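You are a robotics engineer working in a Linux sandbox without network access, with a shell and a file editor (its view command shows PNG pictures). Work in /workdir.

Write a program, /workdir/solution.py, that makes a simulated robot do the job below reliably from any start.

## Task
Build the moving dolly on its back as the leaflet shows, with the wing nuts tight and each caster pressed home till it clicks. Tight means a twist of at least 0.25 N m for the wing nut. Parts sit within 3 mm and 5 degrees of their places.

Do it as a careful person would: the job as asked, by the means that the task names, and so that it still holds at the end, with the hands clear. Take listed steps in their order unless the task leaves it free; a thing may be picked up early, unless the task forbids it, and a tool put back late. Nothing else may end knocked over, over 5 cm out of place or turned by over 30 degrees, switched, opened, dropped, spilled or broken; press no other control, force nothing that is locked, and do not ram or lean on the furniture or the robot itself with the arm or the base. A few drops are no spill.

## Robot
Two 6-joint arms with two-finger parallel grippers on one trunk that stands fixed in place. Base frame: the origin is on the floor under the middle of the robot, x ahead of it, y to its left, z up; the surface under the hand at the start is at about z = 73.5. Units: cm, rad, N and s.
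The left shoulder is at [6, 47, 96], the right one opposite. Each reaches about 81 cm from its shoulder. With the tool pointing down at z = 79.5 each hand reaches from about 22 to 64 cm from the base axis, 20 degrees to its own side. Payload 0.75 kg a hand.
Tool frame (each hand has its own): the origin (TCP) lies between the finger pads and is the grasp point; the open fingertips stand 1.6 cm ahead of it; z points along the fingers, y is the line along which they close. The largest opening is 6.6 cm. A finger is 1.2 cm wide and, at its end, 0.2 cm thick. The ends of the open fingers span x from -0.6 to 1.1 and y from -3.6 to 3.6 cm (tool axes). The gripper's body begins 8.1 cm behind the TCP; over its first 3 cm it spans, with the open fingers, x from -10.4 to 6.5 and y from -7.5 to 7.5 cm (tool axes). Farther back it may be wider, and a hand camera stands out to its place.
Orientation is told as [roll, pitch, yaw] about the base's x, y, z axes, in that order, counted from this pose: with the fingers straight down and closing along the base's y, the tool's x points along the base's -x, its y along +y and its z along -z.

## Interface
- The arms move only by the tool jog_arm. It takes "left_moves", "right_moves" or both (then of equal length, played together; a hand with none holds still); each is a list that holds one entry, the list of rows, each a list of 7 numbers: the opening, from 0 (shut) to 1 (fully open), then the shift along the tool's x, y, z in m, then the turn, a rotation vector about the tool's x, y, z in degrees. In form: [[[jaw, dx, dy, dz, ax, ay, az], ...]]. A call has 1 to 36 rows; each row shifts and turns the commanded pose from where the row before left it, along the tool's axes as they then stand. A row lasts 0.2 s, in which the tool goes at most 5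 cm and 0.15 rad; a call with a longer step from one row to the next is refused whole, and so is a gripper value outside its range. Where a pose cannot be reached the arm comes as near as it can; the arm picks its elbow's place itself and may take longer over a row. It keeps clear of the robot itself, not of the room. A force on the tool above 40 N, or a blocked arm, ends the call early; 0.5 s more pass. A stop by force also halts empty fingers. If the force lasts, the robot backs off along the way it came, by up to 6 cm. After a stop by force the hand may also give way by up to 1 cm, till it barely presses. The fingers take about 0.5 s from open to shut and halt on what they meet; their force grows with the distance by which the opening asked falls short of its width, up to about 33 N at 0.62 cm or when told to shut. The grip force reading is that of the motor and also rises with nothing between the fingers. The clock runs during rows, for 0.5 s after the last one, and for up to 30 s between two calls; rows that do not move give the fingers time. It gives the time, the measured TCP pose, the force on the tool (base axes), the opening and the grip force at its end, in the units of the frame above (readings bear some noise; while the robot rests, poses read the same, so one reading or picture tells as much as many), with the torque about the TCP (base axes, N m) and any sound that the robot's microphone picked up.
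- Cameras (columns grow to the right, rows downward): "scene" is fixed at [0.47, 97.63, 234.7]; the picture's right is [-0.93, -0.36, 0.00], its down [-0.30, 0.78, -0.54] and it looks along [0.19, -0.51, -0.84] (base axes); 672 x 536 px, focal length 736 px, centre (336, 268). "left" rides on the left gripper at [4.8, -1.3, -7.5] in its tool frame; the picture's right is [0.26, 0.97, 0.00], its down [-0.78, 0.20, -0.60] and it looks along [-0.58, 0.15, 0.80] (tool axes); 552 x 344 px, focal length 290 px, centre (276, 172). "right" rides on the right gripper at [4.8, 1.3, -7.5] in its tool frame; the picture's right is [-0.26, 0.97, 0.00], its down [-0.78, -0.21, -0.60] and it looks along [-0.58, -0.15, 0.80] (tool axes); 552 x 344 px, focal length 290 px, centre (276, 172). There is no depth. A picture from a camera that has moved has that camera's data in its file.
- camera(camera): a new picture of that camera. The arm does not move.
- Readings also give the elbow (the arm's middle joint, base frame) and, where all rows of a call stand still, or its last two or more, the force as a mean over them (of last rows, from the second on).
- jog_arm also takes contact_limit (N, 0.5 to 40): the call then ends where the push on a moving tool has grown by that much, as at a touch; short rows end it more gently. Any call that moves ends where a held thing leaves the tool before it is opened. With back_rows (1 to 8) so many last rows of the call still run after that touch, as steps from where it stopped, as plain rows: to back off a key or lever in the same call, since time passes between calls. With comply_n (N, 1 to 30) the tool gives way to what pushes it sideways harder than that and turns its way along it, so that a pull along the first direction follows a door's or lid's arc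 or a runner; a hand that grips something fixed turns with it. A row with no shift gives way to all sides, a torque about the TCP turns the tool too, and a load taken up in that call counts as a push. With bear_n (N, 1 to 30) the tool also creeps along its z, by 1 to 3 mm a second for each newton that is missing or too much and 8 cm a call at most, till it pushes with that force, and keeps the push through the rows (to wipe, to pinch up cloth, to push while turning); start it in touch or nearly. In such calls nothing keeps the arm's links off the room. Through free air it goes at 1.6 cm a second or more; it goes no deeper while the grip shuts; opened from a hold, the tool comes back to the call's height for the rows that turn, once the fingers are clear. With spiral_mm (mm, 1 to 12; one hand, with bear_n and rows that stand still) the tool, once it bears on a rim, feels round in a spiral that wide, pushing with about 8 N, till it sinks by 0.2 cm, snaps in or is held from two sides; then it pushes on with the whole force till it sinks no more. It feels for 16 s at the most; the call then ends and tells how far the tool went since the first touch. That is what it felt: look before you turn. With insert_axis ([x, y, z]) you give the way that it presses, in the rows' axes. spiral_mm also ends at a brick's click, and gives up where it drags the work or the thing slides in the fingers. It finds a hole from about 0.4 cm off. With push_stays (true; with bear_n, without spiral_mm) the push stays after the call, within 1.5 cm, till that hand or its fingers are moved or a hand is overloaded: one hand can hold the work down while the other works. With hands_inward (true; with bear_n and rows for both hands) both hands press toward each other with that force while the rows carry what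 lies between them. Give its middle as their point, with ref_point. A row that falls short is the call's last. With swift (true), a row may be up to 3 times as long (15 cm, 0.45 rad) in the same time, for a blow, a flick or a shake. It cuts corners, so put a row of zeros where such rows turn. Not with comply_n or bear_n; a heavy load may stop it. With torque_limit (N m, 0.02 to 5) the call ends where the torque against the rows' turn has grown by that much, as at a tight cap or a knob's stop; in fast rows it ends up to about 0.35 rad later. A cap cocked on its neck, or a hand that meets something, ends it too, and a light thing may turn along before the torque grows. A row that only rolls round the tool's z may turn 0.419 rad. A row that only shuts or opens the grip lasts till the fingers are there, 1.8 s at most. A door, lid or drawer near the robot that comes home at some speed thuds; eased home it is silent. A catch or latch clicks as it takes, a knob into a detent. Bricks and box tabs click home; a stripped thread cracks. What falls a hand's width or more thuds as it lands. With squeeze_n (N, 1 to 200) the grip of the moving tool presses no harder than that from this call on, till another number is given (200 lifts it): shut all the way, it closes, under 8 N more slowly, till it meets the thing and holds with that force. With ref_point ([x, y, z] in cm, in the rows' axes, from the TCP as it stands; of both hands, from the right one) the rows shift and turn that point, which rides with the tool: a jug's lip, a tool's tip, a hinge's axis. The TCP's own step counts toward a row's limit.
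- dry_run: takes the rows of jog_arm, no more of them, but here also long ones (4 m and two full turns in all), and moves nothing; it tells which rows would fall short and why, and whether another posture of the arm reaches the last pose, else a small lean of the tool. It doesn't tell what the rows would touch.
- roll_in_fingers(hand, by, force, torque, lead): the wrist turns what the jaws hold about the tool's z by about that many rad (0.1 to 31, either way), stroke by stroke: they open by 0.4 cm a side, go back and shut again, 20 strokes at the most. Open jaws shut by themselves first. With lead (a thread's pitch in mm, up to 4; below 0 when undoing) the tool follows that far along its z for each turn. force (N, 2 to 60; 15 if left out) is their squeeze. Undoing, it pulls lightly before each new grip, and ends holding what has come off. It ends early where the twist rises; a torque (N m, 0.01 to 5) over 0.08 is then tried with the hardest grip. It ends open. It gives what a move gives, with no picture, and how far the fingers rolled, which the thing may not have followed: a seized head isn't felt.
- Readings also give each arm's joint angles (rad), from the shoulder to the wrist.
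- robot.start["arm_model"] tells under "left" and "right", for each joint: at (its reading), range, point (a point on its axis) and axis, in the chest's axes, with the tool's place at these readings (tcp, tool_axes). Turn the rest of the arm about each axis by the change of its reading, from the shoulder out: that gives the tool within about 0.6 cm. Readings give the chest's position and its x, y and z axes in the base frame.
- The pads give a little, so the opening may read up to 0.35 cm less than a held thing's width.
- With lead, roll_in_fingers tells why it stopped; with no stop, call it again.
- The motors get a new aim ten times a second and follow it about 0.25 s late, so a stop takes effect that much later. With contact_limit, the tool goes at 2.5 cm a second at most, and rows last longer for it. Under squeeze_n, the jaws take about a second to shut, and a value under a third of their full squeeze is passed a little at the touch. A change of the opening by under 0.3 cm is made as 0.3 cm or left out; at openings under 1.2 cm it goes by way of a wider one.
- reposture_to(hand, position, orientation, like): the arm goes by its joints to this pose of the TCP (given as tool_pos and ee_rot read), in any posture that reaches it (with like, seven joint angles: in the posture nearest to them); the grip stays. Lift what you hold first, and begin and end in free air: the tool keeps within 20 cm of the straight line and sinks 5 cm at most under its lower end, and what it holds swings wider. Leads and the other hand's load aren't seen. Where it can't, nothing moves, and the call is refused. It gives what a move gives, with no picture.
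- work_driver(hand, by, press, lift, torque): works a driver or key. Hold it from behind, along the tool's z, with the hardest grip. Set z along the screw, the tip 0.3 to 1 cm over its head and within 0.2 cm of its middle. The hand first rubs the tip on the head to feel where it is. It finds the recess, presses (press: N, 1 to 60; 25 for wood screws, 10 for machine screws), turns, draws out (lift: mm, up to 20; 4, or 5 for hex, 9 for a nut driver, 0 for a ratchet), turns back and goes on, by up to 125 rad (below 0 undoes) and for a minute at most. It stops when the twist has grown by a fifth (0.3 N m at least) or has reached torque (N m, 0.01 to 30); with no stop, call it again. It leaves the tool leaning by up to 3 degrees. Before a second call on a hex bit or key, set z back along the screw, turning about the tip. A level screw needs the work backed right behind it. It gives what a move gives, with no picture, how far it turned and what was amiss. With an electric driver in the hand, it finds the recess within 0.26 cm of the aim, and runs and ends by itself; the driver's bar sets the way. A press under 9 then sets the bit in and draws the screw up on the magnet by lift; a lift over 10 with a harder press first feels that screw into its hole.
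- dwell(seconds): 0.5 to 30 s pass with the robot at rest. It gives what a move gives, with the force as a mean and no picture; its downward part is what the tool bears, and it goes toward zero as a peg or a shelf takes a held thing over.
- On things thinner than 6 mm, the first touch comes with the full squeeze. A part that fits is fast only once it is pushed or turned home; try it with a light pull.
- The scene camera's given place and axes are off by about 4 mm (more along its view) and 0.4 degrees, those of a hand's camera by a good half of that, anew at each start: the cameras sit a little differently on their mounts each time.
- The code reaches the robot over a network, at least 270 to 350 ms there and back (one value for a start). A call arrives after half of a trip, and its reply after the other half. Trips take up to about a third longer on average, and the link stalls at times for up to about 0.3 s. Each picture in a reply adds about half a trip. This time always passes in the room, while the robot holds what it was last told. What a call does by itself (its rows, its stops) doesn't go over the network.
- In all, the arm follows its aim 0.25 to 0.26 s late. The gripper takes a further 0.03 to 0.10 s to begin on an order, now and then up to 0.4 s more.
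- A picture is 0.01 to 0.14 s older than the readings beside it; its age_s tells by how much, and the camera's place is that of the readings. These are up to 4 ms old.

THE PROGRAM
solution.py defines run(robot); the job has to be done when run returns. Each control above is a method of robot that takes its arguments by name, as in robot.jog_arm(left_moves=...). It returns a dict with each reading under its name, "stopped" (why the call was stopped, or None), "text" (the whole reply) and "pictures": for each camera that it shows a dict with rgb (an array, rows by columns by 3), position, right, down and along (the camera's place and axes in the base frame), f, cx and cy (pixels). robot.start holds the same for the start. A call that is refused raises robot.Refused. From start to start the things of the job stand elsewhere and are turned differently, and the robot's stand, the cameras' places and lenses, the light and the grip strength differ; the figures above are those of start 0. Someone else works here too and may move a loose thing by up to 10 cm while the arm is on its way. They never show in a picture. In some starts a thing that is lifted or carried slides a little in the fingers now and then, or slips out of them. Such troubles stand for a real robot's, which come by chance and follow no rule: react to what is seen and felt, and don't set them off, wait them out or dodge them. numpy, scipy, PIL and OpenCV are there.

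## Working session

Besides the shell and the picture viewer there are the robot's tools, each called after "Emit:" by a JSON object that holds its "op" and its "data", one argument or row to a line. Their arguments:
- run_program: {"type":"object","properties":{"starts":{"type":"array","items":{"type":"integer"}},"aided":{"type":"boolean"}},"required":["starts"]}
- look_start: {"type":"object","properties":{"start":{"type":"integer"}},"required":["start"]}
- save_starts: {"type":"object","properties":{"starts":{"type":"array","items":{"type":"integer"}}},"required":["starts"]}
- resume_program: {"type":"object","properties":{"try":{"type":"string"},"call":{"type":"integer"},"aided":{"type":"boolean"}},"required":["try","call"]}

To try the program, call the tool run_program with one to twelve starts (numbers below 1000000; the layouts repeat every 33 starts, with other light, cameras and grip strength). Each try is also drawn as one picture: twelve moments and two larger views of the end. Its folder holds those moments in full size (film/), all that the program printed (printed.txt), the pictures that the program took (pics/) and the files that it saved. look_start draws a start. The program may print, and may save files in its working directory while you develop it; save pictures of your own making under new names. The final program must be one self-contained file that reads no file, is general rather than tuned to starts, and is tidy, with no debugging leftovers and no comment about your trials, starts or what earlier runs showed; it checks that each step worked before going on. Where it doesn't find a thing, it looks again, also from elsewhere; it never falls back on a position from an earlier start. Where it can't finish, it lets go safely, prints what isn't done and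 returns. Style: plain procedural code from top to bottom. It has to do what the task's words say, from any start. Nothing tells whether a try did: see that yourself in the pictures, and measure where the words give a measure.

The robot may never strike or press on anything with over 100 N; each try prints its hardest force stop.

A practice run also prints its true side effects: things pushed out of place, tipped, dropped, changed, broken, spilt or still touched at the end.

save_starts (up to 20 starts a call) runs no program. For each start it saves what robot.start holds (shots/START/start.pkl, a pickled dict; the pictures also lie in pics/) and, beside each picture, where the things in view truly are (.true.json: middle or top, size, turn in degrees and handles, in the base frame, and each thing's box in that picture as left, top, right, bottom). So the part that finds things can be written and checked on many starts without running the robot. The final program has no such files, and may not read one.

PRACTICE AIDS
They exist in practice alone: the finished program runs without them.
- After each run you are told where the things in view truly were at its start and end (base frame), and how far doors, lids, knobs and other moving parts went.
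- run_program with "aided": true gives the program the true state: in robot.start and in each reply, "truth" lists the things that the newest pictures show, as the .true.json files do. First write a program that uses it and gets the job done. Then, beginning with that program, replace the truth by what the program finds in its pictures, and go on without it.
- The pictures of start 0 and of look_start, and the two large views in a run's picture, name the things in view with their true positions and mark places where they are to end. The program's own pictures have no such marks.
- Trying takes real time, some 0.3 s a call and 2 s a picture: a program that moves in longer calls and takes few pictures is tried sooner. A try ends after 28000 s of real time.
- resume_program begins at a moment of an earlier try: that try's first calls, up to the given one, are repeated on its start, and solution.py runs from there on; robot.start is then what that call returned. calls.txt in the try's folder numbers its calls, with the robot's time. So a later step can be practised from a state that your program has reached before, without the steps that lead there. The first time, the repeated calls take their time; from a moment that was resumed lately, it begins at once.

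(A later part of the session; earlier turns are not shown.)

```bash
cd /workdir && wc -l src/*.py && cat src/p1_geometry.py src/p2_shapes.py
```

```text
    97 src/dev.py
   150 src/p1_geometry.py
   165 src/p2_shapes.py
   172 src/p3_vision.py
    88 src/p4_room.py
   263 src/p5_moves.py
   134 src/p6a_looks.py
   356 src/p6b_finding.py
   215 src/p7_plans.py
   537 src/p8_skills.py
   190 src/p9_job.py
    55 src/x1.py
    96 src/x2.py
    54 src/x3.py
    48 src/x4.py
    22 src/x5.py
    38 src/x6.py
    46 src/x7.py
     7 src/x8.py
    22 src/x9.py
    27 src/xlib.py
  2782 total
"""Builds the moving dolly: spine, two rails, four wing nuts, four bumper rings, four casters.

Lengths are in cm and angles in rad; a pose is a 4 x 4 matrix in the base frame.
"""
from itertools import accumulate

import cv2
import numpy as np
from numpy.linalg import inv
from scipy.optimize import least_squares
from scipy.spatial import ConvexHull, cKDTree
from scipy.spatial.transform import Rotation

PI = np.pi
TABLE_Z = 73.5
SIDE = {'left': 1, 'right': -1}
RANDOM = np.random.default_rng(0)
STATE = {}


# ---------------------------------------------------------------- poses

def unit(v):
    return v / np.maximum(np.linalg.norm(v, axis=-1, keepdims=True), 1e-9)


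def shift(x=0.0, y=0.0, z=0.0):
    x, y, z = np.broadcast_arrays(x, y, z)
    T = np.tile(np.eye(4), x.shape + (1, 1))
    T[..., 0, 3], T[..., 1, 3], T[..., 2, 3] = x, y, z
    return T


def spin(i, j, angle):
    T = np.tile(np.eye(4), np.shape(angle) + (1, 1))
    T[..., i, i] = T[..., j, j] = np.cos(angle)
    T[..., j, i], T[..., i, j] = np.sin(angle), -np.sin(angle)
    return T


def rx(angle):
    return spin(1, 2, angle)


def ry(angle):
    return spin(2, 0, angle)


def rz(angle):
    return spin(0, 1, angle)


HALF_TURNS, ALL_ROUND = rz(np.array([0, PI])), rz(np.arange(24) * PI / 12)


def frame(R, place):
    T = np.eye(4)
    T[:3, :3], T[:3, 3] = R, place
    return T


def apply(T, points):
    points = np.asarray(points, float)
    moved = points @ np.swapaxes(T[..., :3, :3], -1, -2)
    return moved + (T[..., :3, 3] if points.ndim == 1 else T[..., None, :3, 3])


def motion(six):
    """The pose for a shift and a rotation vector."""
    return frame(Rotation.from_rotvec(six[3:]).as_matrix(), six[:3])


def six_of(T):
    return np.concatenate([T[..., :3, 3], Rotation.from_matrix(T[..., :3, :3]).as_rotvec()], axis=-1)


def level_at(T):
    """The base's axes at the place of T."""
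    return shift(*T[:3, 3])


def yaw_of(T):
    return np.arctan2(T[1, 0], T[0, 0])


def lean_of(T):
    return np.arccos(np.clip(T[..., 2, 2], -1, 1))


def apart(A, B):
    return np.linalg.norm(A[..., :3, 3] - B[..., :3, 3], axis=-1)


def line(A, B, step):
    """Poses from A (left out) to B, at most step apart."""
    six = six_of(inv(A) @ B)
    n = int(max(np.linalg.norm(six[:3]) / step, np.linalg.norm(six[3:]) / 0.08)) + 1
    return np.array([A @ motion(six * k / n) for k in range(1, n + 1)])


# ---------------------------------------------------------------- the arms' kinematics

DOWN = ry(PI)
UPPER_ARM, FOREARM, HAND = (5.95, 0, 30), 30, 19.98
JOINT_LOW = np.array([-2.0, -1.5, 0.44, -1.9, 0.25, -2.98])
JOINT_HIGH = np.array([2.0, 1.19, 2.85, 1.9, 2.12, 2.98])


def chain(hand, q):
    """The frames of the six links: two at the shoulder, one at the elbow, two at the wrist, and the tool's."""
    s, q = -SIDE[hand], np.moveaxis(np.asarray(q), -1, 0)
    return list(accumulate([shift(6, 47 * SIDE[hand], 96) @ rz(s * q[0]), ry(q[1]), shift(*UPPER_ARM) @ ry(q[2]),
                            shift(z=FOREARM) @ rz(s * q[3]), ry(q[4]), rz(s * q[5]) @ shift(z=HAND)], np.matmul))


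def forward(hand, q):
    """The tool's pose as the motors tell it."""
    return chain(hand, q)[-1]


def inverse(hand, T):
    """Joint angles with the elbow up and the wrist bent down; out of reach, the elbow comes out straight."""
    s = -SIDE[hand]
    wrist = T[..., :3, 3] - HAND * T[..., :3, 2] - [6, 47 * SIDE[hand], 96]
    waist, out, up = np.arctan2(wrist[..., 1], wrist[..., 0]), np.hypot(wrist[..., 0], wrist[..., 1]), wrist[..., 2]
    upper, crook = np.linalg.norm(UPPER_ARM), np.arctan2(UPPER_ARM[0], UPPER_ARM[2])
    bend = np.arccos(np.clip((out ** 2 + up ** 2 - upper ** 2 - FOREARM ** 2) / (2 * upper * FOREARM), -1, 1))
    shoulder = np.arctan2(out, up) - np.arctan2(FOREARM * np.sin(bend), upper + FOREARM * np.cos(bend)) - crook
    M = ry(-shoulder - bend - crook) @ rz(-waist) @ T
    return np.stack([s * waist, shoulder, bend + crook, s * np.arctan2(M[..., 1, 2], M[..., 0, 2]), lean_of(M),
                     s * np.arctan2(M[..., 2, 1], -M[..., 2, 0])], axis=-1)


def tool_at(hand, q, errors=None):
    """The tool's true pose. The errors are: joint zeros (6), the arm's foot (3), the tool on its flange (6)."""
    errors = STATE[hand]['errors'] if errors is None else errors
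    return shift(*errors[6:9]) @ forward(hand, q + errors[:6]) @ motion(errors[9:])


def joints_for(hand, T):
    errors = STATE[hand]['errors']
    return inverse(hand, shift(*-errors[6:9]) @ T @ inv(motion(errors[9:]))) - errors[:6]


def in_range(q):
    return ((q > JOINT_LOW) & (q < JOINT_HIGH)).all(axis=-1)


def tool_of(hand):
    return tool_at(hand, STATE[hand]['q'])


# ---------------------------------------------------------------- the shapes of things, as convex solids

TABLE, PINE, TEAK, BLUE, RED, STEEL, TYRE, HUB, HOLE, ROBOT, PEG, PAPER = range(12)
# Each material against the table: log brightness, red over green, green over blue.
TINT = np.array([[0, 0, 0], [-.15, .17, .38], [-.75, .38, .42], [-.5, -.5, -.5], [-.8, 1.0, -.05], [-.25, -.03, -.05],
                 [-1.1, -.05, -.08], [-.1, 0, 0], [-1.7, .3, .1], [-1.6, 0, 0], [-.5, .15, .25], [0, 0.02, 0.08]])
NO_POINTS = np.zeros((0, 3))
ON_EDGE = rx(PI / 2)

DECK_TOP, STUD_X, STUD_Y, STUD_TOP, PEG_X, PEG_TOP = 1.8, 16.63, 4.2, 5.25, 8.52, 3.06
RAIL_TOP, BOSS_Y, BOSS_TOP = 2.8, 10.36, 4.2
WHEEL, STEM, COLLAR = (1.43, 0, 3.6), 2.87, 0.25
STAND_TOP, STAND_HOLES = 3.4, (-11.15, -3.7, 3.7, 11.15)
LEAFLET_HALF, LEAFLET_HEIGHT, LEAFLET_SLOPE = 21.0, 26.6, 0.545
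PLATFORM_X, PLATFORM_Z = 17.5, 83.7


def solid(corners, stuff, points=NO_POINTS, ways=NO_POINTS, cone=None):
    """A convex body, with points on its edges and the ways these edges run."""
    planes = ConvexHull(corners).equations
    planes = planes[np.unique(planes.round(4), axis=0, return_index=True)[1]]
    mid = (corners.min(0) + corners.max(0)) / 2
    return dict(corners=corners, planes=planes, stuff=stuff, mid=mid, size=np.linalg.norm(corners - mid, axis=1).max(),
                points=points, ways=ways, cone=cone)


def loft(lower, upper, stuff, T=np.eye(4), gap=0.4):
    lower, upper = apply(T, lower), apply(T, upper)
    points, ways = [], []
    for a, b in [*zip(lower, np.roll(lower, 1, 0)), *zip(upper, np.roll(upper, 1, 0)), *zip(lower, upper)]:
        n = max(1, round(np.linalg.norm(b - a) / gap))
        points += [a + (b - a) * (k + 0.5) / n for k in range(n)]
        ways += [unit(b - a)] * n
    return [solid(np.vstack([lower, upper]), stuff, np.array(points), np.array(ways))]


def prism(corners, z0, z1, stuff, T=np.eye(4), gap=0.4):
    return loft([(*p, z0) for p in corners], [(*p, z1) for p in corners], stuff, T, gap)


def block(x0, x1, y0, y1, z0, z1, stuff, gap=0.5):
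    return prism([(x0, y0), (x1, y0), (x1, y1), (x0, y1)], z0, z1, stuff, gap=gap)


def turned(profile, stuff, T=np.eye(4), n=24):
    """A body of revolution from its (radius, height) profile."""
    around = T @ rz(np.arange(n) * 2 * PI / n)
    solids = []
    for k, ((r0, z0), (r1, z1)) in enumerate(zip(profile, profile[1:])):
        rims = np.vstack([apply(around, [r0, 0, z0]), apply(around, [r1, 0, z1])])
        first = n if k or z1 - z0 < 0.03 else 0
        solids.append(solid(rims, stuff, rims[first:], np.tile(around[:, :3, 1], (2, 1))[first:],
                            (T, r0, z0, r1, z1) if z1 - z0 > 0.1 else None))
    return solids


def spot(x, y, z, radius, stuff=HOLE, n=16):
    return turned([(radius, z - 0.01), (radius, z + 0.01)], stuff, shift(x, y), n)


def deck_shape():
    shape = block(-19, 19, -12.5, 12.5, 0, DECK_TOP, PINE, 0.8)
    clear = shape[0]['points'][:, 2] > 0
    shape[0].update(points=shape[0]['points'][clear], ways=shape[0]['ways'][clear])
    for x in (-1, 1):
        shape += turned([(0.365, DECK_TOP), (0.365, PEG_TOP - 0.3), (0.28, PEG_TOP)], PEG, shift(x * PEG_X), 12)
        for y in (-1, 1):
            shape += turned([(0.33, DECK_TOP), (0.33, STUD_TOP)], STEEL, shift(x * STUD_X, y * STUD_Y), 12)
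    return shape


def spine_shape():
    shape = block(-18.8, 18.8, -1.5, 1.5, -0.8, 0.8, BLUE)
    return shape + [s for x in (-PEG_X, PEG_X) for z in (-0.8, 0.8) for s in spot(x, 0, z, 0.43)]


def rail_shape():
    shape = (block(-2.29, 2.29, -1.6, 1.6, 1.66, RAIL_TOP, TEAK) + block(-2.29, 2.29, 1.6, 12.52, 0, RAIL_TOP, TEAK)
             + block(-2.29, 2.29, -12.52, -1.6, 0, RAIL_TOP, TEAK))
    for y in (-1, 1):
        shape += spot(0, y * STUD_Y, RAIL_TOP, 0.46) + spot(0, y * STUD_Y, 0, 0.46) + spot(0, y * BOSS_Y, 0, 0.53)
        shape += turned([(1.11, RAIL_TOP), (1.11, BOSS_TOP - 0.02)], TEAK, shift(0, y * BOSS_Y))
        shape += spot(0, y * BOSS_Y, BOSS_TOP - 0.01, 1.12, STEEL, 24) + spot(0, y * BOSS_Y, BOSS_TOP, 0.53)
    return shape


def nut_shape():
    shape = turned([(1.22, 0), (1.22, 0.19)], STEEL) + turned([(0.86, 0.19), (0.77, 1.2)], STEEL, n=20)
    wing = np.array([(0.75, 0.1), (2.09, 1.19), (2.12, 2.17), (1.72, 2.52), (1.21, 2.31), (0.69, 1.2)])
    for side in (-1, 1):
        shape += prism(wing * [side, 1], -0.17, 0.17, STEEL, ON_EDGE, 0.25)
    return shape + spot(0, 0, 1.2, 0.43) + spot(0, 0, 0, 0.43)


def ring_shape(n=24):
    wall = [(1.26, 0, -0.7), (2.55, 0, -0.7), (2.8, 0, -0.37), (2.8, 0, 0.37), (2.55, 0, 0.7), (1.26, 0, 0.7)]
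    shape = []
    for k in range(n):
        here, there = rz(k * 2 * PI / n), rz((k + 1) * 2 * PI / n)
        shape.append(solid(np.vstack([apply(here, wall), apply(there, wall)]), RED, apply(here, wall),
                           np.tile(here[:3, 1], (len(wall), 1))))
    return shape


def caster_shape():
    axle = shift(*WHEEL) @ ON_EDGE
    shape = turned([(2.1, -0.95), (2.49, -0.58), (2.49, 0.58), (2.1, 0.95)], TYRE, axle, 40)
    shape += turned([(1.62, -0.97), (1.62, 0.97)], HUB, axle, 32)
    shape += turned([(0.3, -STEM), (0.47, 0.3 - STEM), (0.47, 0)], STEEL, n=12)
    shape += turned([(1.68, 0), (1.8, 0.12), (1.8, 0.67), (1.68, 0.79)], STEEL)
    fork = [(-1.22, 0.79), (1.38, 0.79), (2.21, 3.51), (1.9, 4.31), (0.92, 4.28)]
    for side in (-1, 1):
        shape += prism(fork, side * 1.11, side * 1.29, STEEL, ON_EDGE, 0.3)
    return shape


def stand_shape():
    return block(-3, 3, -14, 14, 0, STAND_TOP, PINE, 0.7) + [s for y in STAND_HOLES for s in spot(0, y, STAND_TOP, 0.55)]


def finger_shape(side):
    mirror = np.array([1, side, 1])
    tip = np.array([(-0.19, 0, 1.59), (0.78, 0, 1.59), (0.78, 0.2, 1.59), (-0.19, 0.2, 1.59)])
    root = np.array([(-2.31, 0.58, -4.3), (1.98, 0.58, -4.3), (1.98, 2.78, -4.3), (-2.31, 2.78, -4.3)])
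    shape = loft(root * mirror, tip * mirror, ROBOT, gap=0.15)
    for profile in (((-2.31, -4.3), (2.3, -4.3), (-1.5, -8), (1, -8)),
                    ((2.3, -4.2), (3.1, -4.8), (3.35, -5.3), (3.25, -5.9), (2.7, -6.4), (1, -8), (0, -5))):
        shape.append(solid(np.array([(x, y, z) for x, z in profile for y in (0.7, 2.5)]) * mirror, ROBOT))
    return shape


def leaflet_shape():
    top = LEAFLET_SLOPE * LEAFLET_HEIGHT
    return prism([(0, 0), (0.1, 0), (top + 0.1, LEAFLET_HEIGHT), (top, LEAFLET_HEIGHT)], -LEAFLET_HALF, LEAFLET_HALF, PAPER, ON_EDGE, 1.0)


SHAPES = dict(deck=deck_shape(), spine=spine_shape(), rail=rail_shape(), nut=nut_shape(), ring=ring_shape(),
              caster=caster_shape(), stand=stand_shape(), leaflet=leaflet_shape(), finger=finger_shape(1), thumb=finger_shape(-1),
              link=block(-4.5, 6.5, -5.5, 5.5, -4, 33, ROBOT, 50), palm=block(-10.5, 7, -7.5, 7.5, -22, -4, ROBOT, 50),
              foot=block(-9, 9, -9, 9, -13, 3, ROBOT, 50), platform=block(-20, PLATFORM_X, -60, 60, 76.4, PLATFORM_Z, ROBOT, 200))
CORNERS = {kind: np.vstack([s['corners'] for s in shape]) for kind, shape in SHAPES.items()}
RADIUS = {kind: np.linalg.norm(corners, axis=1).max() for kind, corners in CORNERS.items()}


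def new_thing(kind, T):
    return dict(kind=kind, T=T, seat=None, held=None, name=object())


def fingers_at(tool, width):
    return [new_thing('finger', tool @ shift(0, width / 2)), new_thing('thumb', tool @ shift(0, -width / 2))]


def all_of(kind):
    return [thing for thing in STATE['things'] if thing['kind'] == kind]


def without(things, *gone):
    """The things but for the given ones; a trial copy of a thing stands for the thing itself."""
    return [t for t in things if not any(t['name'] is g['name'] for g in gone)]


def others_than(*gone):
    return without(STATE['things'], *gone)
```

```bash
cd /workdir && cat src/p4_room.py src/p5_moves.py
```

```text
# ---------------------------------------------------------------- free room round the hand

CELL, MAP_ORIGIN, MAP_SIZE, MAP_LEVELS, FAR_ENOUGH = 0.25, np.array([8.0, -72.0]), np.array([320, 576]), 72, 8.0


def hand_cloud():
    """Points on the hand as (x, y, z, the way they move on opening, padding)."""
    points = []
    for z in (1.59, 1.2, 0.7, 0.1, -0.6, -1.5, -2.8, -4.3):
        k = (1.59 - z) / 5.89
        x0, x1, inner, outer = -0.19 - 2.12 * k, 0.78 + 1.2 * k, 0.58 * k, 0.2 + 2.58 * k
        for side in (-1, 1):
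            points += [(x, side * y, z, side, 0.4 * k) for x, y in
                       ((x0, inner), (x1, inner), (x0, outer), (x1, outer), ((x0 + x1) / 2, outer))]
    points += [(3.3, side * y, -5.3, side, 0.4) for y in (0.7, 2.5) for side in (-1, 1)]
    points += [(x, y, -8.1, 0, 0.4) for x in (-3, 0, 3) for y in (-7.5, -4, 0, 4, 7.5)]
    points += [(x, y, z, 0, 0.8) for x, z in ((-6, -9), (-10.4, -9), (-10.4, -14)) for y in (-2.4, 2.4)]
    points += [(6.3, y, z, 0, 0.5) for y in (-2.2, 2.2) for z in (-7.2, -9.2)]
    points += [(0, 0, z, 0, 3.8) for z in (-14, -18, -22)]
    return np.array(points)


def body_cloud(kind):
    points = np.vstack([s['points'] for s in SHAPES[kind]])
    points = np.vstack([points, points * dict(spine=(1, 0, 1), rail=(0, 1, 1)).get(kind, 1)])
    return points[np.unique(np.floor(points / 0.9), axis=0, return_index=True)[1]]


HAND_CLOUD = hand_cloud()
CLOUDS = {kind: body_cloud(kind) for kind in ('deck', 'leaflet', 'stand', 'spine', 'rail', 'nut', 'ring', 'caster')}


def cells_of(points):
    cells = ((points[..., :2] - MAP_ORIGIN) / CELL + 0.5).astype(np.int32)
    return cells[..., 0].clip(0, MAP_SIZE[0] - 1), cells[..., 1].clip(0, MAP_SIZE[1] - 1)


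def room_of(things, steep):
    """A height map of the things and, level by level, the distance to them; height counts steep times."""
    tops = np.full(MAP_SIZE, TABLE_Z, np.float32)
    for thing in things:
        i, j = cells_of(apply(thing['T'], CORNERS[thing['kind']]))
        i, j = (a.ravel() for a in np.meshgrid(np.arange(i.min(), i.max() + 1), np.arange(j.min(), j.max() + 1)))
        eye = thing['T'][:3, 3] + [0, 0, 500]
        rays = unit(np.c_[MAP_ORIGIN + CELL * np.c_[i, j], np.full(len(i), TABLE_Z + 2)] - eye)
        tops[i, j] = np.maximum(tops[i, j], eye[2] + cast(eye, rays, [thing])[0] * rays[:, 2])
    gaps, below = [], np.full(MAP_SIZE, FAR_ENOUGH, np.float32)
    for level in TABLE_Z + 0.05 + CELL * np.arange(MAP_LEVELS):
        below = np.minimum(below + steep * CELL, FAR_ENOUGH)
        if level < tops.max():
            below = np.minimum(below, CELL * (cv2.distanceTransform((tops <= level).astype(np.uint8), cv2.DIST_L2, 5) - 0.5))
        gaps.append(below)
    return dict(tops=tops, gaps=np.array(gaps), steep=steep)


def platform_gap(points):
    x, y, z = np.moveaxis(points, -1, 0)
    return np.minimum(np.maximum(x - PLATFORM_X, z - PLATFORM_Z), np.maximum(np.hypot(x - 6, abs(y) - 47) - 7.5, z - 101))


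def gap_at(room, points):
    """How far points are from anything."""
    i, j = cells_of(points)
    level = ((points[..., 2] - TABLE_Z) / CELL + 0.5).astype(np.int32).clip(0, MAP_LEVELS - 1)
    gap = np.minimum(room['gaps'][level, i, j], room['steep'] * (points[..., 2] - room['tops'][i, j]))
    for leaflet in all_of('leaflet'):
        x, y, z = np.moveaxis(apply(inv(leaflet['T']), points), -1, 0)
        gap = np.minimum(gap, np.maximum(np.maximum(0.88 * (LEAFLET_SLOPE * z - x), abs(y) - LEAFLET_HALF), z - LEAFLET_HEIGHT) - 1)
    return np.minimum(gap, platform_gap(points))


def hand_points(tools, opening):
    points = HAND_CLOUD[:, :3] + np.asarray(opening)[..., None, None] / 2 * HAND_CLOUD[:, 3:4] * [0, 1, 0]
    return apply(tools, points)


def hand_gap(room, hand, q, opening):
    """The hand's least gap. The robot also keeps off its platform by the motors' reckoning."""
    gap = np.minimum(gap_at(room, hand_points(tool_at(hand, q), opening) - HAND_CLOUD[:, 4:] * [0, 0, 0.5]),
                     platform_gap(hand_points(forward(hand, q), opening)) + 0.3)
    return (gap - HAND_CLOUD[:, 4]).min(axis=-1)


def room_for(*free, steep=3):
    """The room among all things but the given ones and those in a hand."""
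    return room_of([t for t in others_than(*free) if not t['held'] and t['kind'] != 'leaflet'], steep)


# ---------------------------------------------------------------- moving the arms

FULL_OPEN = 6.6
WEIGHT = dict(spine=1.8, rail=2.3, nut=0.1, ring=0.3, caster=1.2)
PLAY = np.array([2.0, 5.5, 3.4, 2.6, 2.5, 2.6]) / 1000
GIVE = np.array([2.2, 2.2, 2.2, 10, 10, 10]) / 1000
SHOWS_FRICTION = np.array([False, True, True, True, True, False])


def take_reading(reply):
    for hand in SIDE:
        told = frame(Rotation.from_euler('xyz', reply[hand + '_ee_rot']).as_matrix(), reply[hand + '_tool_pos']) @ DOWN
        STATE[hand].update(q=inverse(hand, told), width=reply[hand + '_width'], grasp=reply[hand + '_grasp_force'],
                           force=np.array(reply[hand + '_force']), torque=np.array(reply[hand + '_wrist_torque']))
    for thing in STATE['things']:
        if thing['held']:
            thing['T'] = tool_of(thing['held']) @ thing['grip']


def held_by(hand):
    return next((thing for thing in STATE['things'] if thing['held'] == hand), None)


def load_of(hand):
    return WEIGHT[held_by(hand)['kind']] if held_by(hand) else 0.0


def slack_of(hand, q):
    """How far each joint sags under gravity, and the play that friction leaves it to either side of that."""
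    links, load = chain(hand, q), load_of(hand)
    elbow, wrist, tool = (((links[k] - links[0])[..., :3, 3] * links[0][..., :3, 0]).sum(-1) for k in (2, 3, 5))
    outer, sag = 0.328 * (wrist - elbow) + 0.246 * (tool - wrist), np.zeros(np.shape(q))
    sag[..., 1] = (0.447 * elbow + outer + 0.04 * load * tool) / 1000
    sag[..., 2] = (0.86 * outer + 0.04 * load * (tool - elbow)) / 1000
    return sag, PLAY + sag * [0, 0.43, 0.29, 0, 0, 0]


def felt_way(hand):
    """Where each joint stands in its play, by the motors' torques: from -1 to 1 in free air, beyond that in touch."""
    arm = STATE[hand]
    links, (sag, play) = chain(hand, arm['q']), slack_of(hand, arm['q'])
    wrist, tool, lift = links[3][:3, 3], links[5][:3, 3], [0, 0, load_of(hand)]
    torque = np.array([(T[:3, 2] * SIDE[hand] if k in (0, 3, 5) else -T[:3, 1]) @
                       (arm['torque'] + (np.cross(wrist - T[:3, 3], arm['force']) + np.cross(tool - T[:3, 3], lift)) / 100)
                       for k, T in enumerate(links)]) + sag * [0, 29, 15, 0, 0, 0]
    friction = np.array([0.5, 0.31 + 66 * sag[1], 0.66, 0.07, 0.16, 0.08])
    way = (torque / friction).clip(-1, 1)
    return np.where(SHOWS_FRICTION | (abs(way) == 1), way + (torque - way * friction) * GIVE / play, 0)


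def order_for(hand, q, way):
    sag, play = slack_of(hand, q)
    return forward(hand, q - sag + play * way)


def rest_for(hand, orders):
    """Where the joints come to rest in free air on a straight move to each of these orders."""
    q, asked = STATE[hand]['q'], inverse(hand, orders)
    sag, play = slack_of(hand, asked)
    return q.clip(asked + sag - play, asked + sag + play)


def send(hand, steps, opening=None, touching=False, **options):
    """Plays steps (shift and rotation vector in the tool's axes), then works out what the motors now aim at."""
    arm = STATE[hand]
    if opening is not None:
        arm['opening'] = float(np.clip(opening, 0, FULL_OPEN))
    for first in range(0, len(steps), 36):
        some, before = np.array(steps[first:first + 36], float), arm['q']
        rows = np.c_[np.full(len(some), arm['opening'] / FULL_OPEN), some[:, :3] / 100, np.degrees(some[:, 3:])]
        reply = STATE['robot'].jog_arm(**{hand + '_moves': [rows.tolist()]}, **options)
        take_reading(reply)
        STATE['clicked'] |= any(word in reply['text'].partition('heard:')[2] for word in ('snap', 'click'))
        reply['short'] = 'out of reach' in reply['text']
        for step in some:
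            arm['order'] = arm['order'] @ motion(step)
        expected = rest_for(hand, arm['order'])  # DEV
        if reply['stopped'] or reply['short']:
            break
    (sag, play), felt, moved = slack_of(hand, arm['q']), felt_way(hand), arm['q'] - before
    way = (inverse(hand, arm['order']) + sag - arm['q']) / play
    if reply['stopped'] or reply['short'] or 'bear_n' in options:
        way = felt
    elif not touching:
        trust = SHOWS_FRICTION * (1.0 if abs(moved[:5]).max() > 0.15 else 0.5)
        way = (1 - trust) * way.clip(-1, 1) + trust * felt.clip(-1, 1)
        way = np.where((abs(moved) > 0.003) & (abs(moved) < 0.15) & (way * moved > 0), np.sign(moved), way)
    arm.update(way=way, order=order_for(hand, arm['q'], way))
    trace_reply(hand, reply, expected, felt)  # DEV
    return reply


def went_through(reply):
    return not (reply['stopped'] or reply['short'])


def steps_between(A, B, step=4.5):
    six = six_of(inv(A) @ B)
    n = int(max(np.linalg.norm(six[:3]) / step, np.linalg.norm(six[3:]) / 0.14)) + 1
    poses = np.array([A @ motion(six * k / n) for k in range(n + 1)])
    return list(six_of(inv(poses[:-1]) @ poses[1:]))


def drive(hand, path, opening=None, **options):
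    """Runs the joints along a path, leading each by its sag and play."""
    arm = STATE[hand]
    q, way, order, steps = arm['q'], arm['way'].clip(-1, 1), arm['order'], []
    for target in path:
        way, q = np.clip(way + (target - q) / 0.0015, -1, 1), target
        steps += steps_between(order, order_for(hand, q, way))
        order = order_for(hand, q, way)
    return send(hand, steps, opening, **options)


def glide(hand, T, step=1.5, **options):
    """Takes the tool to T in a straight line; False where that is out of reach or the call was stopped."""
    path = joints_for(hand, line(tool_of(hand), T, step))
    if path[:, 2].min() < 0.3 or path[:, 4].min() < 0.12 or abs(path[:, 5]).max() > 3.04:
        return False
    return went_through(drive(hand, path, **options))


def shove(hand, by, step=0.4, **options):
    """Shifts the order by so much in the base's axes, without turning it."""
    n = int(np.linalg.norm(by) / step) + 1
    return send(hand, [np.r_[by @ STATE[hand]['order'][:3, :3] / n, 0, 0, 0]] * n, **options)


def nudge(hand, T, point=(0, 0, 1), step=0.4, **options):
    """Brings a point of the tool to where T has it by a plain shift, which the arm follows best."""
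    goal = apply(T, point)
    best = goal - apply(tool_of(hand), point)
    for spread in (0.6, 0.25, 0.1, 0.04):
        tries = np.vstack([best, best + spread * RANDOM.normal(size=(300, 3))])
        off = apply(tool_at(hand, rest_for(hand, shift(*tries.T) @ STATE[hand]['order'])), point) - goal
        best = tries[(np.linalg.norm(off * [1, 1, 0.5], axis=1) + 0.03 * np.linalg.norm(tries, axis=1)).argmin()]
    went_through(shove(hand, best, step, **options))
    off = apply(tool_of(hand), point) - goal
    trace('nudged', off)  # DEV
    return off


def settle(hand, T, point=(0, 0, 1), across=0.08, height=0.15, tries=4):
    """Nudges till the point reads close to where T has it."""
    off = apply(tool_of(hand), point) - apply(T, point)
    for _ in range(tries):
        if np.hypot(*off[:2]) < across and abs(off[2]) < height:
            break
        off = nudge(hand, T, point)
    return abs(off).max() < 0.5


def pressing(hand):
    """How hard the tool presses down beyond what friction reads as."""
    return STATE[hand]['force'][2] + load_of(hand) - 3.0


def give_under(hand, force):
    """How far the joints give when the fingers press straight down with this force."""
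    links = chain(hand, STATE[hand]['q'])
    return GIVE * [(-SIDE[hand] * T[:3, 2] if k in (0, 3, 5) else T[:3, 1]) @ np.cross(links[5][:3, 3] - T[:3, 3], [0, 0, -force / 100])
                   for k, T in enumerate(links)]


def stroke(hand, by, force=0):
    """Moves the tool slowly by so much while it presses down."""
    path = joints_for(hand, line(tool_of(hand), shift(*by) @ tool_of(hand), 0.3))
    return went_through(drive(hand, path + give_under(hand, force), touching=True))


def haul(hand, by, force=0):
    """Moves the tool by so much along the table against a drag, adding to the order what the soft joints give way."""
    arm, way, goal = STATE[hand], unit(by), tool_of(hand)[:3, 3] + by
    for _ in range(16):
        rest = (goal - tool_of(hand)[:3, 3]) @ way
        if rest < 0.45 or apart(arm['order'], forward(hand, arm['q'])) > 5.5 or np.hypot(*arm['force'][:2]) > 30:
            break
        lift = 0.03 * (pressing(hand) - force) if force else 0
        if not went_through(shove(hand, way * min(rest, 1) + [0, 0, lift], 0.3, touching=True)):
            break


def ease(hand):
    """Takes the strain out of the joints, so that the arm has no reason to creep."""
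    arm = STATE[hand]
    send(hand, steps_between(arm['order'], order_for(hand, arm['q'], 0), 1.5))


def work_jaws(hand, opening, **options):
    return send(hand, np.zeros((2, 6)), opening, **options)


def roll(hand, angle, pace=0.4, **options):
    """Turns the wrist's last joint alone; a positive angle is clockwise, seen from the arm."""
    n = int(abs(angle) / pace) + 1
    return send(hand, [np.zeros(6)] * ('opening' in options) + [[0, 0, 0, 0, 0, angle / n]] * n, **options)


def joint_line(hand, qa, qb):
    tools = forward(hand, np.linspace(qa, qb, 9))
    steps = six_of(inv(tools[:-1]) @ tools[1:])
    n = int(8 * max(np.linalg.norm(steps[:, :3], axis=1).max() / 3.2, np.linalg.norm(steps[:, 3:], axis=1).max() / 0.12)) + 1
    return np.linspace(qa, qb, n + 1)[1:]


def raised(hand, q, z):
    """The arm's joints with the tool at least at height z, drawn in as far as the reach needs."""
    T = tool_at(hand, q)
    inward = unit(np.array([6, 47 * SIDE[hand]]) - T[:2, 3])
    for draw in (0, 1, 2, 4, 6):
        up = joints_for(hand, shift(*(inward * draw), max(z - T[2, 3], 0)) @ T)
        if up[2] > 0.4:
            break
    return up.clip(np.minimum(JOINT_LOW, q), np.maximum(JOINT_HIGH, q))


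def path_gaps(room, hand, path, opening):
    gaps, load = hand_gap(room, hand, path, opening), held_by(hand)
    if load:
        gaps = np.minimum(gaps, gap_at(room, apply(tool_at(hand, path) @ load['grip'], CLOUDS[load['kind']])).min(axis=-1))
    return gaps


def routes(hand, qa, qb):
    """Ways from one posture to another, as lists of postures, the lowest and shortest first."""
    found = []
    for z in (0, 82, 83.5, 85, 87, 89, 92, 96, 101):
        ua, ub = raised(hand, qa, z), raised(hand, qb, z)
        middles = ((ua + ub) / 2 + np.outer((0, 0.25, -0.25), (0, -1, 1, 0, 0, 0))).clip(JOINT_LOW, JOINT_HIGH)
        found += [np.array([qa, ua, middle, ub, qb]) for middle in middles]
    return sorted(found, key=lambda stops: tool_at(hand, stops)[:, 2, 3].max() + 3 * abs(np.diff(stops, axis=0)).sum())


def travel(hand, T, opening=None):
    """Takes the tool to T over the things on the table, by the lowest way that leaves room."""
    arm, room = STATE[hand], room_for(steep=1)
    qa, qb = arm['q'], joints_for(hand, T)
    best = (-np.inf, None)
    for stops in routes(hand, qa, qb):
        path = np.vstack([joint_line(hand, a, b) for a, b in zip(stops, stops[1:]) if abs(a - b).max() > 1e-4] + [[qb]])
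        fine = np.vstack([[qa], np.linspace(np.vstack([[qa], path[:-1]]), path, 4, axis=1)[:, 1:].reshape(-1, 6)])
        gaps, tools = path_gaps(room, hand, fine, max(arm['width'], opening or 0)), tool_at(hand, fine)
        needed = np.minimum(gaps[0] + 0.5 * apart(tools, tools[0]), gaps[-1] + 0.5 * apart(tools, tools[-1])) - 0.4
        spare = (gaps - np.minimum(needed, 2.2)).min()
        if spare > best[0]:
            best = (spare, path)
        if spare >= 0:
            break
    trace('travel', hand, tool_at(hand, best[1])[:, 2, 3].max().round(1), round(best[0], 2), len(best[1]))  # DEV
    return went_through(drive(hand, best[1], opening))


def park(hand):
    if not STATE[hand]['parked']:
        STATE[hand]['parked'] = travel(hand, shift(27, 52 * SIDE[hand], 100) @ DOWN, FULL_OPEN)


def take_turn(hand):
    """One arm works at a time; the other waits at its own side."""
    park('left' if hand == 'right' else 'right')
    STATE[hand]['parked'] = False
```

```bash
cd /workdir && cat src/p7_plans.py
```

```text
# ---------------------------------------------------------------- choosing hands, grasps and places to hand over

PINCH = (0.3, 0, 1.14)
TO_PINCH = shift(*np.negative(PINCH))
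STEPS = ('spine', 'rail', 'nut', 'ring', 'caster')
ROLLS = (0, 0.13, -0.13, 0.25, -0.25)
BACK_OFF = 4.5
SET_DOWN_COST = 5.0
ALIKE = dict(spine=HALF_TURNS, rail=HALF_TURNS, nut=HALF_TURNS, ring=ALL_ROUND, caster=np.eye(4)[None])
ALIKE_IN_SEAT = dict(ALIKE, nut=ALL_ROUND, caster=ALL_ROUND)
# How far over its seat a part is let go: the fingers that hold a rail have to stay over the spine.
LET_GO = dict(spine=0, rail=0.65, nut=0, ring=0, caster=0)


def depth_in(kind, points):
    return np.max([-(points @ s['planes'][:, :3].T + s['planes'][:, 3]).max(axis=-1) for s in SHAPES[kind]], axis=0)


def grasps_of(kind):
    """The ways to hold a part: the tool's pose on it, the width held, the opening to come with, and a cost."""
    tilts = np.radians([0, 10, -10, 20, -20, 32, -32, 44, -44])
    steep = np.radians([0, 20, -20, 42, -42, 52, -52, 70, -70, 86, -86, 106, -106, 126, -126])
    if kind == 'spine':
        ways = [(shift(x, 0, z) @ ry(t), 3.0, 0.1 * x * x + z) for x in (0, 2, -2, 4, -4) for z in (0.1, 0.35) for t in tilts]
        ways += [(shift(0, 0.5) @ rx(-PI / 2) @ ry(t) @ flip, 1.6, 0) for t in tilts for flip in HALF_TURNS]
    elif kind == 'rail':
        ways = [(shift(0, y, z) @ rz(PI / 2) @ ry(t), 4.58, cost)
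                for y, z, cost in ((0, 1.7, 0), (0, 2.45, 1.5), (3, 1.7, 2), (-3, 1.7, 2)) for t in tilts]
        ways += [(shift(0, y, 1.1 if y else 2.1) @ ry(PI) @ rz(PI / 2) @ ry(t), 4.58, abs(y) / 2) for y in (0, 3, -3) for t in tilts[:5]]
        ways += [(shift(1.1, y, 1.4 if y else 2.23) @ ry(PI / 2) @ rz(PI / 2) @ ry(t) @ flip, 2.8 if y else 1.14, abs(y) / 2)
                 for y in (0, 3, -3) for t in tilts[:5] for flip in HALF_TURNS]
    elif kind == 'nut':
        ways = [(rz(turn) @ shift(-0.25, 0, 0.85) @ ry(t), 1.66, 2 * abs(turn)) for turn in (0, 0.35, -0.35) for t in tilts]
        ways += [(shift(z=1.6) @ rz(PI / 2) @ ry(t), 4.22, 1.5) for t in tilts]
        ways += [(shift(z=1.35) @ rz(PI / 2) @ ry(t) @ shift(z=0.3), 4.22, 1.5) for t in steep[7:]]
    elif kind == 'ring':
        ways = [(shift(z=0.15) @ ry(t), 5.6, 0) for t in tilts] + [(ry(t), 5.6, 1) for t in steep[7:11]]
    else:
        ways = [(shift(*WHEEL) @ ry(round_wheel) @ rx(t) @ rz(flip * PI / 2) @ shift(z=-0.35), 4.98, abs(round_wheel))
                for round_wheel in np.radians([0, 17, -17, 34, 50, -30]) for flip in (1, -1) for t in steep]
        ways += [(shift(*WHEEL) @ ry(t) @ shift(z=1.55) @ flip, 1.94, 2.5) for t in steep for flip in HALF_TURNS]
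        ways += [(shift(z=z) @ rz(side * PI / 2 + turn) @ ry(PI / 2 + t) @ shift(z=-0.2) @ flip, width, cost)
                 for z, width, cost in ((0.4, 3.6, 3), (-1.2, 0.94, 4.5)) for side in (1, -1) for turn in (0, 0.35, -0.35, 0.65, -0.65)
                 for t in (0, 0.35, -0.35, 0.7) for flip in HALF_TURNS]
    grasps = [(T @ DOWN @ TO_PINCH, width, min(width + spare, FULL_OPEN), cost + extra)
              for T, width, cost in ways for spare, extra in ((1.4, 0), (0.75, 1.2))]
    grasps = [g for g in grasps if depth_in(kind, hand_points(g[0], g[2])).max() < -0.1 and
              depth_in(kind, hand_points(g[0], g[1] + 0.2)).max() < 0.03]
    return dict(zip(('T', 'width', 'opening', 'cost'), map(np.array, zip(*grasps))))


GRASPS = {kind: grasps_of(kind) for kind in STEPS}


def strain(q):
    """The cost of coming near the ends of the joints' ranges."""
    margin = np.minimum(q - JOINT_LOW, JOINT_HIGH - q)
    return 2.5 * np.exp(-margin.clip(0) / [0.1, 0.08, 0.12, 0.2, 0.2, 0.15]).sum(axis=-1)


def pose_costs(room, hand, tools, openings, least=0.1):
    """What it costs to work at these tool poses; infinite where one is out of reach or has no room."""
    shape, tools = tools.shape[:-2], tools.reshape(-1, 4, 4)
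    openings, costs = np.broadcast_to(openings, shape).ravel(), np.full(len(tools), np.inf)
    some = np.flatnonzero(tools[:, 2, 2] < -0.55)
    q, back, up = (joints_for(hand, T) for T in (tools[some], tools[some] @ shift(z=-BACK_OFF), shift(z=BACK_OFF) @ tools[some]))
    ok = in_range(q) & in_range(back) & in_range(up + [0, 0, 0.08, 0, 0, 0])
    some, q, back = some[ok], q[ok], back[ok]
    for part in np.array_split(np.arange(len(some)), len(some) // 2000 + 1):
        gap = hand_gap(room, hand, q[part], openings[some[part]])
        part, gap = part[gap > least], gap[gap > least]
        for k in (0.3, 0.65, 1):
            gap = np.minimum(gap, hand_gap(room, hand, q[part] + k * (back[part] - q[part]), openings[some[part]]))
        lean = PI - lean_of(tools[some[part]])
        costs[some[part]] = np.where(gap > least, 5 * np.exp((0.1 - gap) / 0.3) + strain(q[part]) + 2 * lean ** 2, np.inf)
    return costs.reshape(shape)


def rolled(roll):
    """The hand leant to one finger's side; the part turns to suit the pads as they shut."""
    return inv(TO_PINCH) @ rx(roll) @ TO_PINCH


def grasp_costs(room, kind, poses, roll=0.0):
    """Costs by hand, pose and grasp."""
    grasps = GRASPS[kind]
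    tools = poses[..., None, :, :] @ grasps['T'] @ rolled(roll)
    return np.array([pose_costs(room, hand, tools, grasps['opening']) for hand in SIDE]) + grasps['cost'] + 10 * abs(roll) + 50 * roll ** 2


def seat_at(kind, seat):
    """Where a seat is now. Rings and casters go by their rail, which has some play on the deck."""
    T = STATE['deck']['T'] @ seat
    if kind in ('ring', 'caster'):
        rail = min((t for t in assembly() if t['kind'] == 'rail'), key=lambda t: apart(t['T'], T))
        T = rail['T'] @ inv(rail['seat']) @ seat
    return T


def seat_costs(room, kind, seat):
    """Costs by hand and grasp. The pose counts more than at a pick, as the arm has to press there."""
    poses = shift(z=LET_GO[kind]) @ seat_at(kind, seat) @ ALIKE_IN_SEAT[kind]
    costs = 2.5 * grasp_costs(room, kind, poses).min(axis=1) - 1.5 * GRASPS[kind]['cost']
    if kind == 'nut':
        costs[:, lean_of(GRASPS[kind]['T'] @ DOWN) > 0.05] = np.inf
    return costs


def spare_places(room, kind, rests=None, crowded=()):
    """Poses on the deck or the table where a part can lie free; given crowded things, well away from them and the deck."""
    deck, rests = STATE['deck']['T'], np.array(RESTS[kind][:2]) if rests is None else rests
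    spots = [apply(deck, (x, y, 0)) for x in (-11, -7.5, -4, 0, 4, 7.5, 11) for y in (-8.4, -7, -5, 5, 7, 8.4)]
    spots = np.array(spots + [(x, y, 0) for x in np.arange(24, 58, 5.5) for y in np.arange(-56, 50, 6.0)])
    turns = rz(yaw_of(deck) + np.arange(12 if lean_of(rests[0]) > 0.1 else 1 if kind == 'ring' else 6) * PI / 6)
    for thing in crowded:
        spots = spots[(np.hypot(*(spots - thing['T'][:3, 3])[:, :2].T) > 11) & (abs(apply(inv(deck), spots)[:, :2]) > (27, 19)).any(axis=1)]
    spots[:, 2] = room['tops'][cells_of(spots)]
    spots = spots[(spots[:, 2] < TABLE_Z + 0.05) | (abs(spots[:, 2] - TABLE_Z - DECK_TOP) < 0.05)]
    poses = (shift(*spots.T)[:, None, None] @ turns[:, None] @ rests).reshape(-1, 4, 4)
    top, points = np.repeat(spots[:, 2], len(turns) * len(rests))[:, None], apply(poses, CLOUDS[kind])
    under = np.linalg.norm(CLOUDS[kind][:, :2], axis=1) < 7.5
    steady = (abs(room['tops'][cells_of(points[:, under])] - top) < 0.05).all(axis=1) & (points[..., 1].min(axis=1) > -59)
    points[..., 2] = top + 0.6
    gaps = gap_at(room, points).min(axis=1)
    poses, gaps = poses[steady & (gaps > 0.7)], gaps[steady & (gaps > 0.7)]
    some = np.argsort(abs(poses[:, 1, 3] + 8) + RANDOM.uniform(0, 45, len(poses)))[:360]
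    return poses[some], 3 * np.exp((0.7 - gaps[some]) / 0.4)


def place_costs(room, kind, places):
    """Costs by hand, place and grasp."""
    return grasp_costs(room, kind, places[:, None] @ ALIKE[kind]).min(axis=2)


def by_places(room, kind, straight, rests=None):
    """Spare places, and for each hand, place and grasp the cost of setting a part down there and going on to its goal."""
    places, tightness = spare_places(room, kind, rests)
    at_place, onward = place_costs(room, kind, places), straight
    for _ in range(2):
        from_place = (at_place + onward[:, None]).min(axis=(0, 2), initial=np.inf)
        costs = at_place + (from_place + tightness + SET_DOWN_COST)[:, None]
        onward = np.minimum(straight, costs.min(axis=1, initial=np.inf))
    return places, costs


def pick_costs(things, whim, gone=()):
    """Costs by roll, thing, hand, like pose and grasp, with the gone things out of the way; whim varies them after a failure."""
    kind, rooms = things[0]['kind'], [room_for(t, *gone) for t in things]
    costs = np.array([[grasp_costs(room, kind, t['T'] @ ALIKE[kind], roll) for t, room in zip(things, rooms)] for roll in ROLLS])
    return costs + whim * RANDOM.random(costs.shape)


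def cheapest(things, picks, places, via, straight=np.inf):
    """The cheapest move, if there is one: a pick, then straight to the seat or to one of the places."""
    onward = via.min(axis=1, initial=np.inf)
    costs, kind = picks + np.minimum(straight, onward)[:, None], things[0]['kind']
    if np.isinf(costs.min()):
        return None
    r, t, h, alike, g = np.unravel_index(costs.argmin(), costs.shape)
    return dict(thing=things[t], hand=list(SIDE)[h], grasp=ALIKE[kind][alike] @ GRASPS[kind]['T'][g], roll=ROLLS[r],
                cost=costs.min(),  # DEV
                width=GRASPS[kind]['width'][g], opening=GRASPS[kind]['opening'][g],
                place=places[via[h, :, g].argmin()] if (onward < straight)[h, g] else None)


def best_move(things, seat, whim):
    """The cheapest way to begin bringing one of the things to the seat."""
    kind, room, picks = things[0]['kind'], room_for(*things) if len(things) == 1 else room_for(), pick_costs(things, whim)
    straight = seat_costs(room, kind, seat)
    places, via = [], straight[:, None][:, :0]
    if (picks + straight[:, None]).min() > picks.min() + SET_DOWN_COST + 1.5:
        places, via = by_places(room, kind, straight)
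    return cheapest(things, picks, places, via, straight)


def righting_move(things, whim):
    """A way to begin righting a fallen part: in the end it is let go so little tilted that it topples upright."""
    things = [t for t in things if t['kind'] in FALLEN and lean_of(t['T']) > 0.5][:1]
    if not things:
        return None
    kind, room = things[0]['kind'], room_for(*things)
    tilted, tightness = spare_places(room, kind, rolled_over(kind, 22, 32, 42))
    release = place_costs(room, kind, tilted) + (tightness + 6 * lean_of(tilted))[:, None]
    places, via = by_places(room, kind, release.min(axis=1, initial=np.inf), FALLEN[kind][:2])
    return cheapest(things, pick_costs(things, whim), np.vstack([tilted, places]), np.hstack([release, via]))


def gap_between(a, b):
    return cKDTree(apply(a['T'], CLOUDS[a['kind']])[:, :2]).query(apply(b['T'], CLOUDS[b['kind']])[:, :2])[0].min()


def clearing_move(things, whim):
    """A way to take a part that keeps the fingers from one of the things to a free place on the table."""
    for thing in things:
        near = sorted((t for t in without(loose(), thing) if t['kind'] in STEPS), key=lambda t: gap_between(t, thing))
        near = [t for t in near if gap_between(t, thing) < 4]
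        for other in near if pick_costs([thing], 0, near).min() < pick_costs([thing], 0).min() - 2 else []:
            room = room_for(other)
            places, tightness = spare_places(room, other['kind'], crowded=things)
            move = cheapest([other], pick_costs([other], whim), places, place_costs(room, other['kind'], places) + tightness[:, None])
            if move:
                return move
    return None


def seats_of(kind):
    """A kind's seats on the deck, the right end and the far side first."""
    top = DECK_TOP + RAIL_TOP
    corners = [(x, y) for x in (1, -1) for y in (1, -1)]
    return dict(spine=[shift(z=DECK_TOP + 0.8)], rail=[shift(x * STUD_X, 0, DECK_TOP) for x in (1, -1)],
                nut=[shift(x * STUD_X, y * STUD_Y, top) for x, y in corners],
                ring=[shift(x * STUD_X, y * BOSS_Y, top + 0.7) for x, y in corners],
                caster=[shift(x * STUD_X, y * BOSS_Y, DECK_TOP + BOSS_TOP + COLLAR) for x, y in corners])[kind]
```

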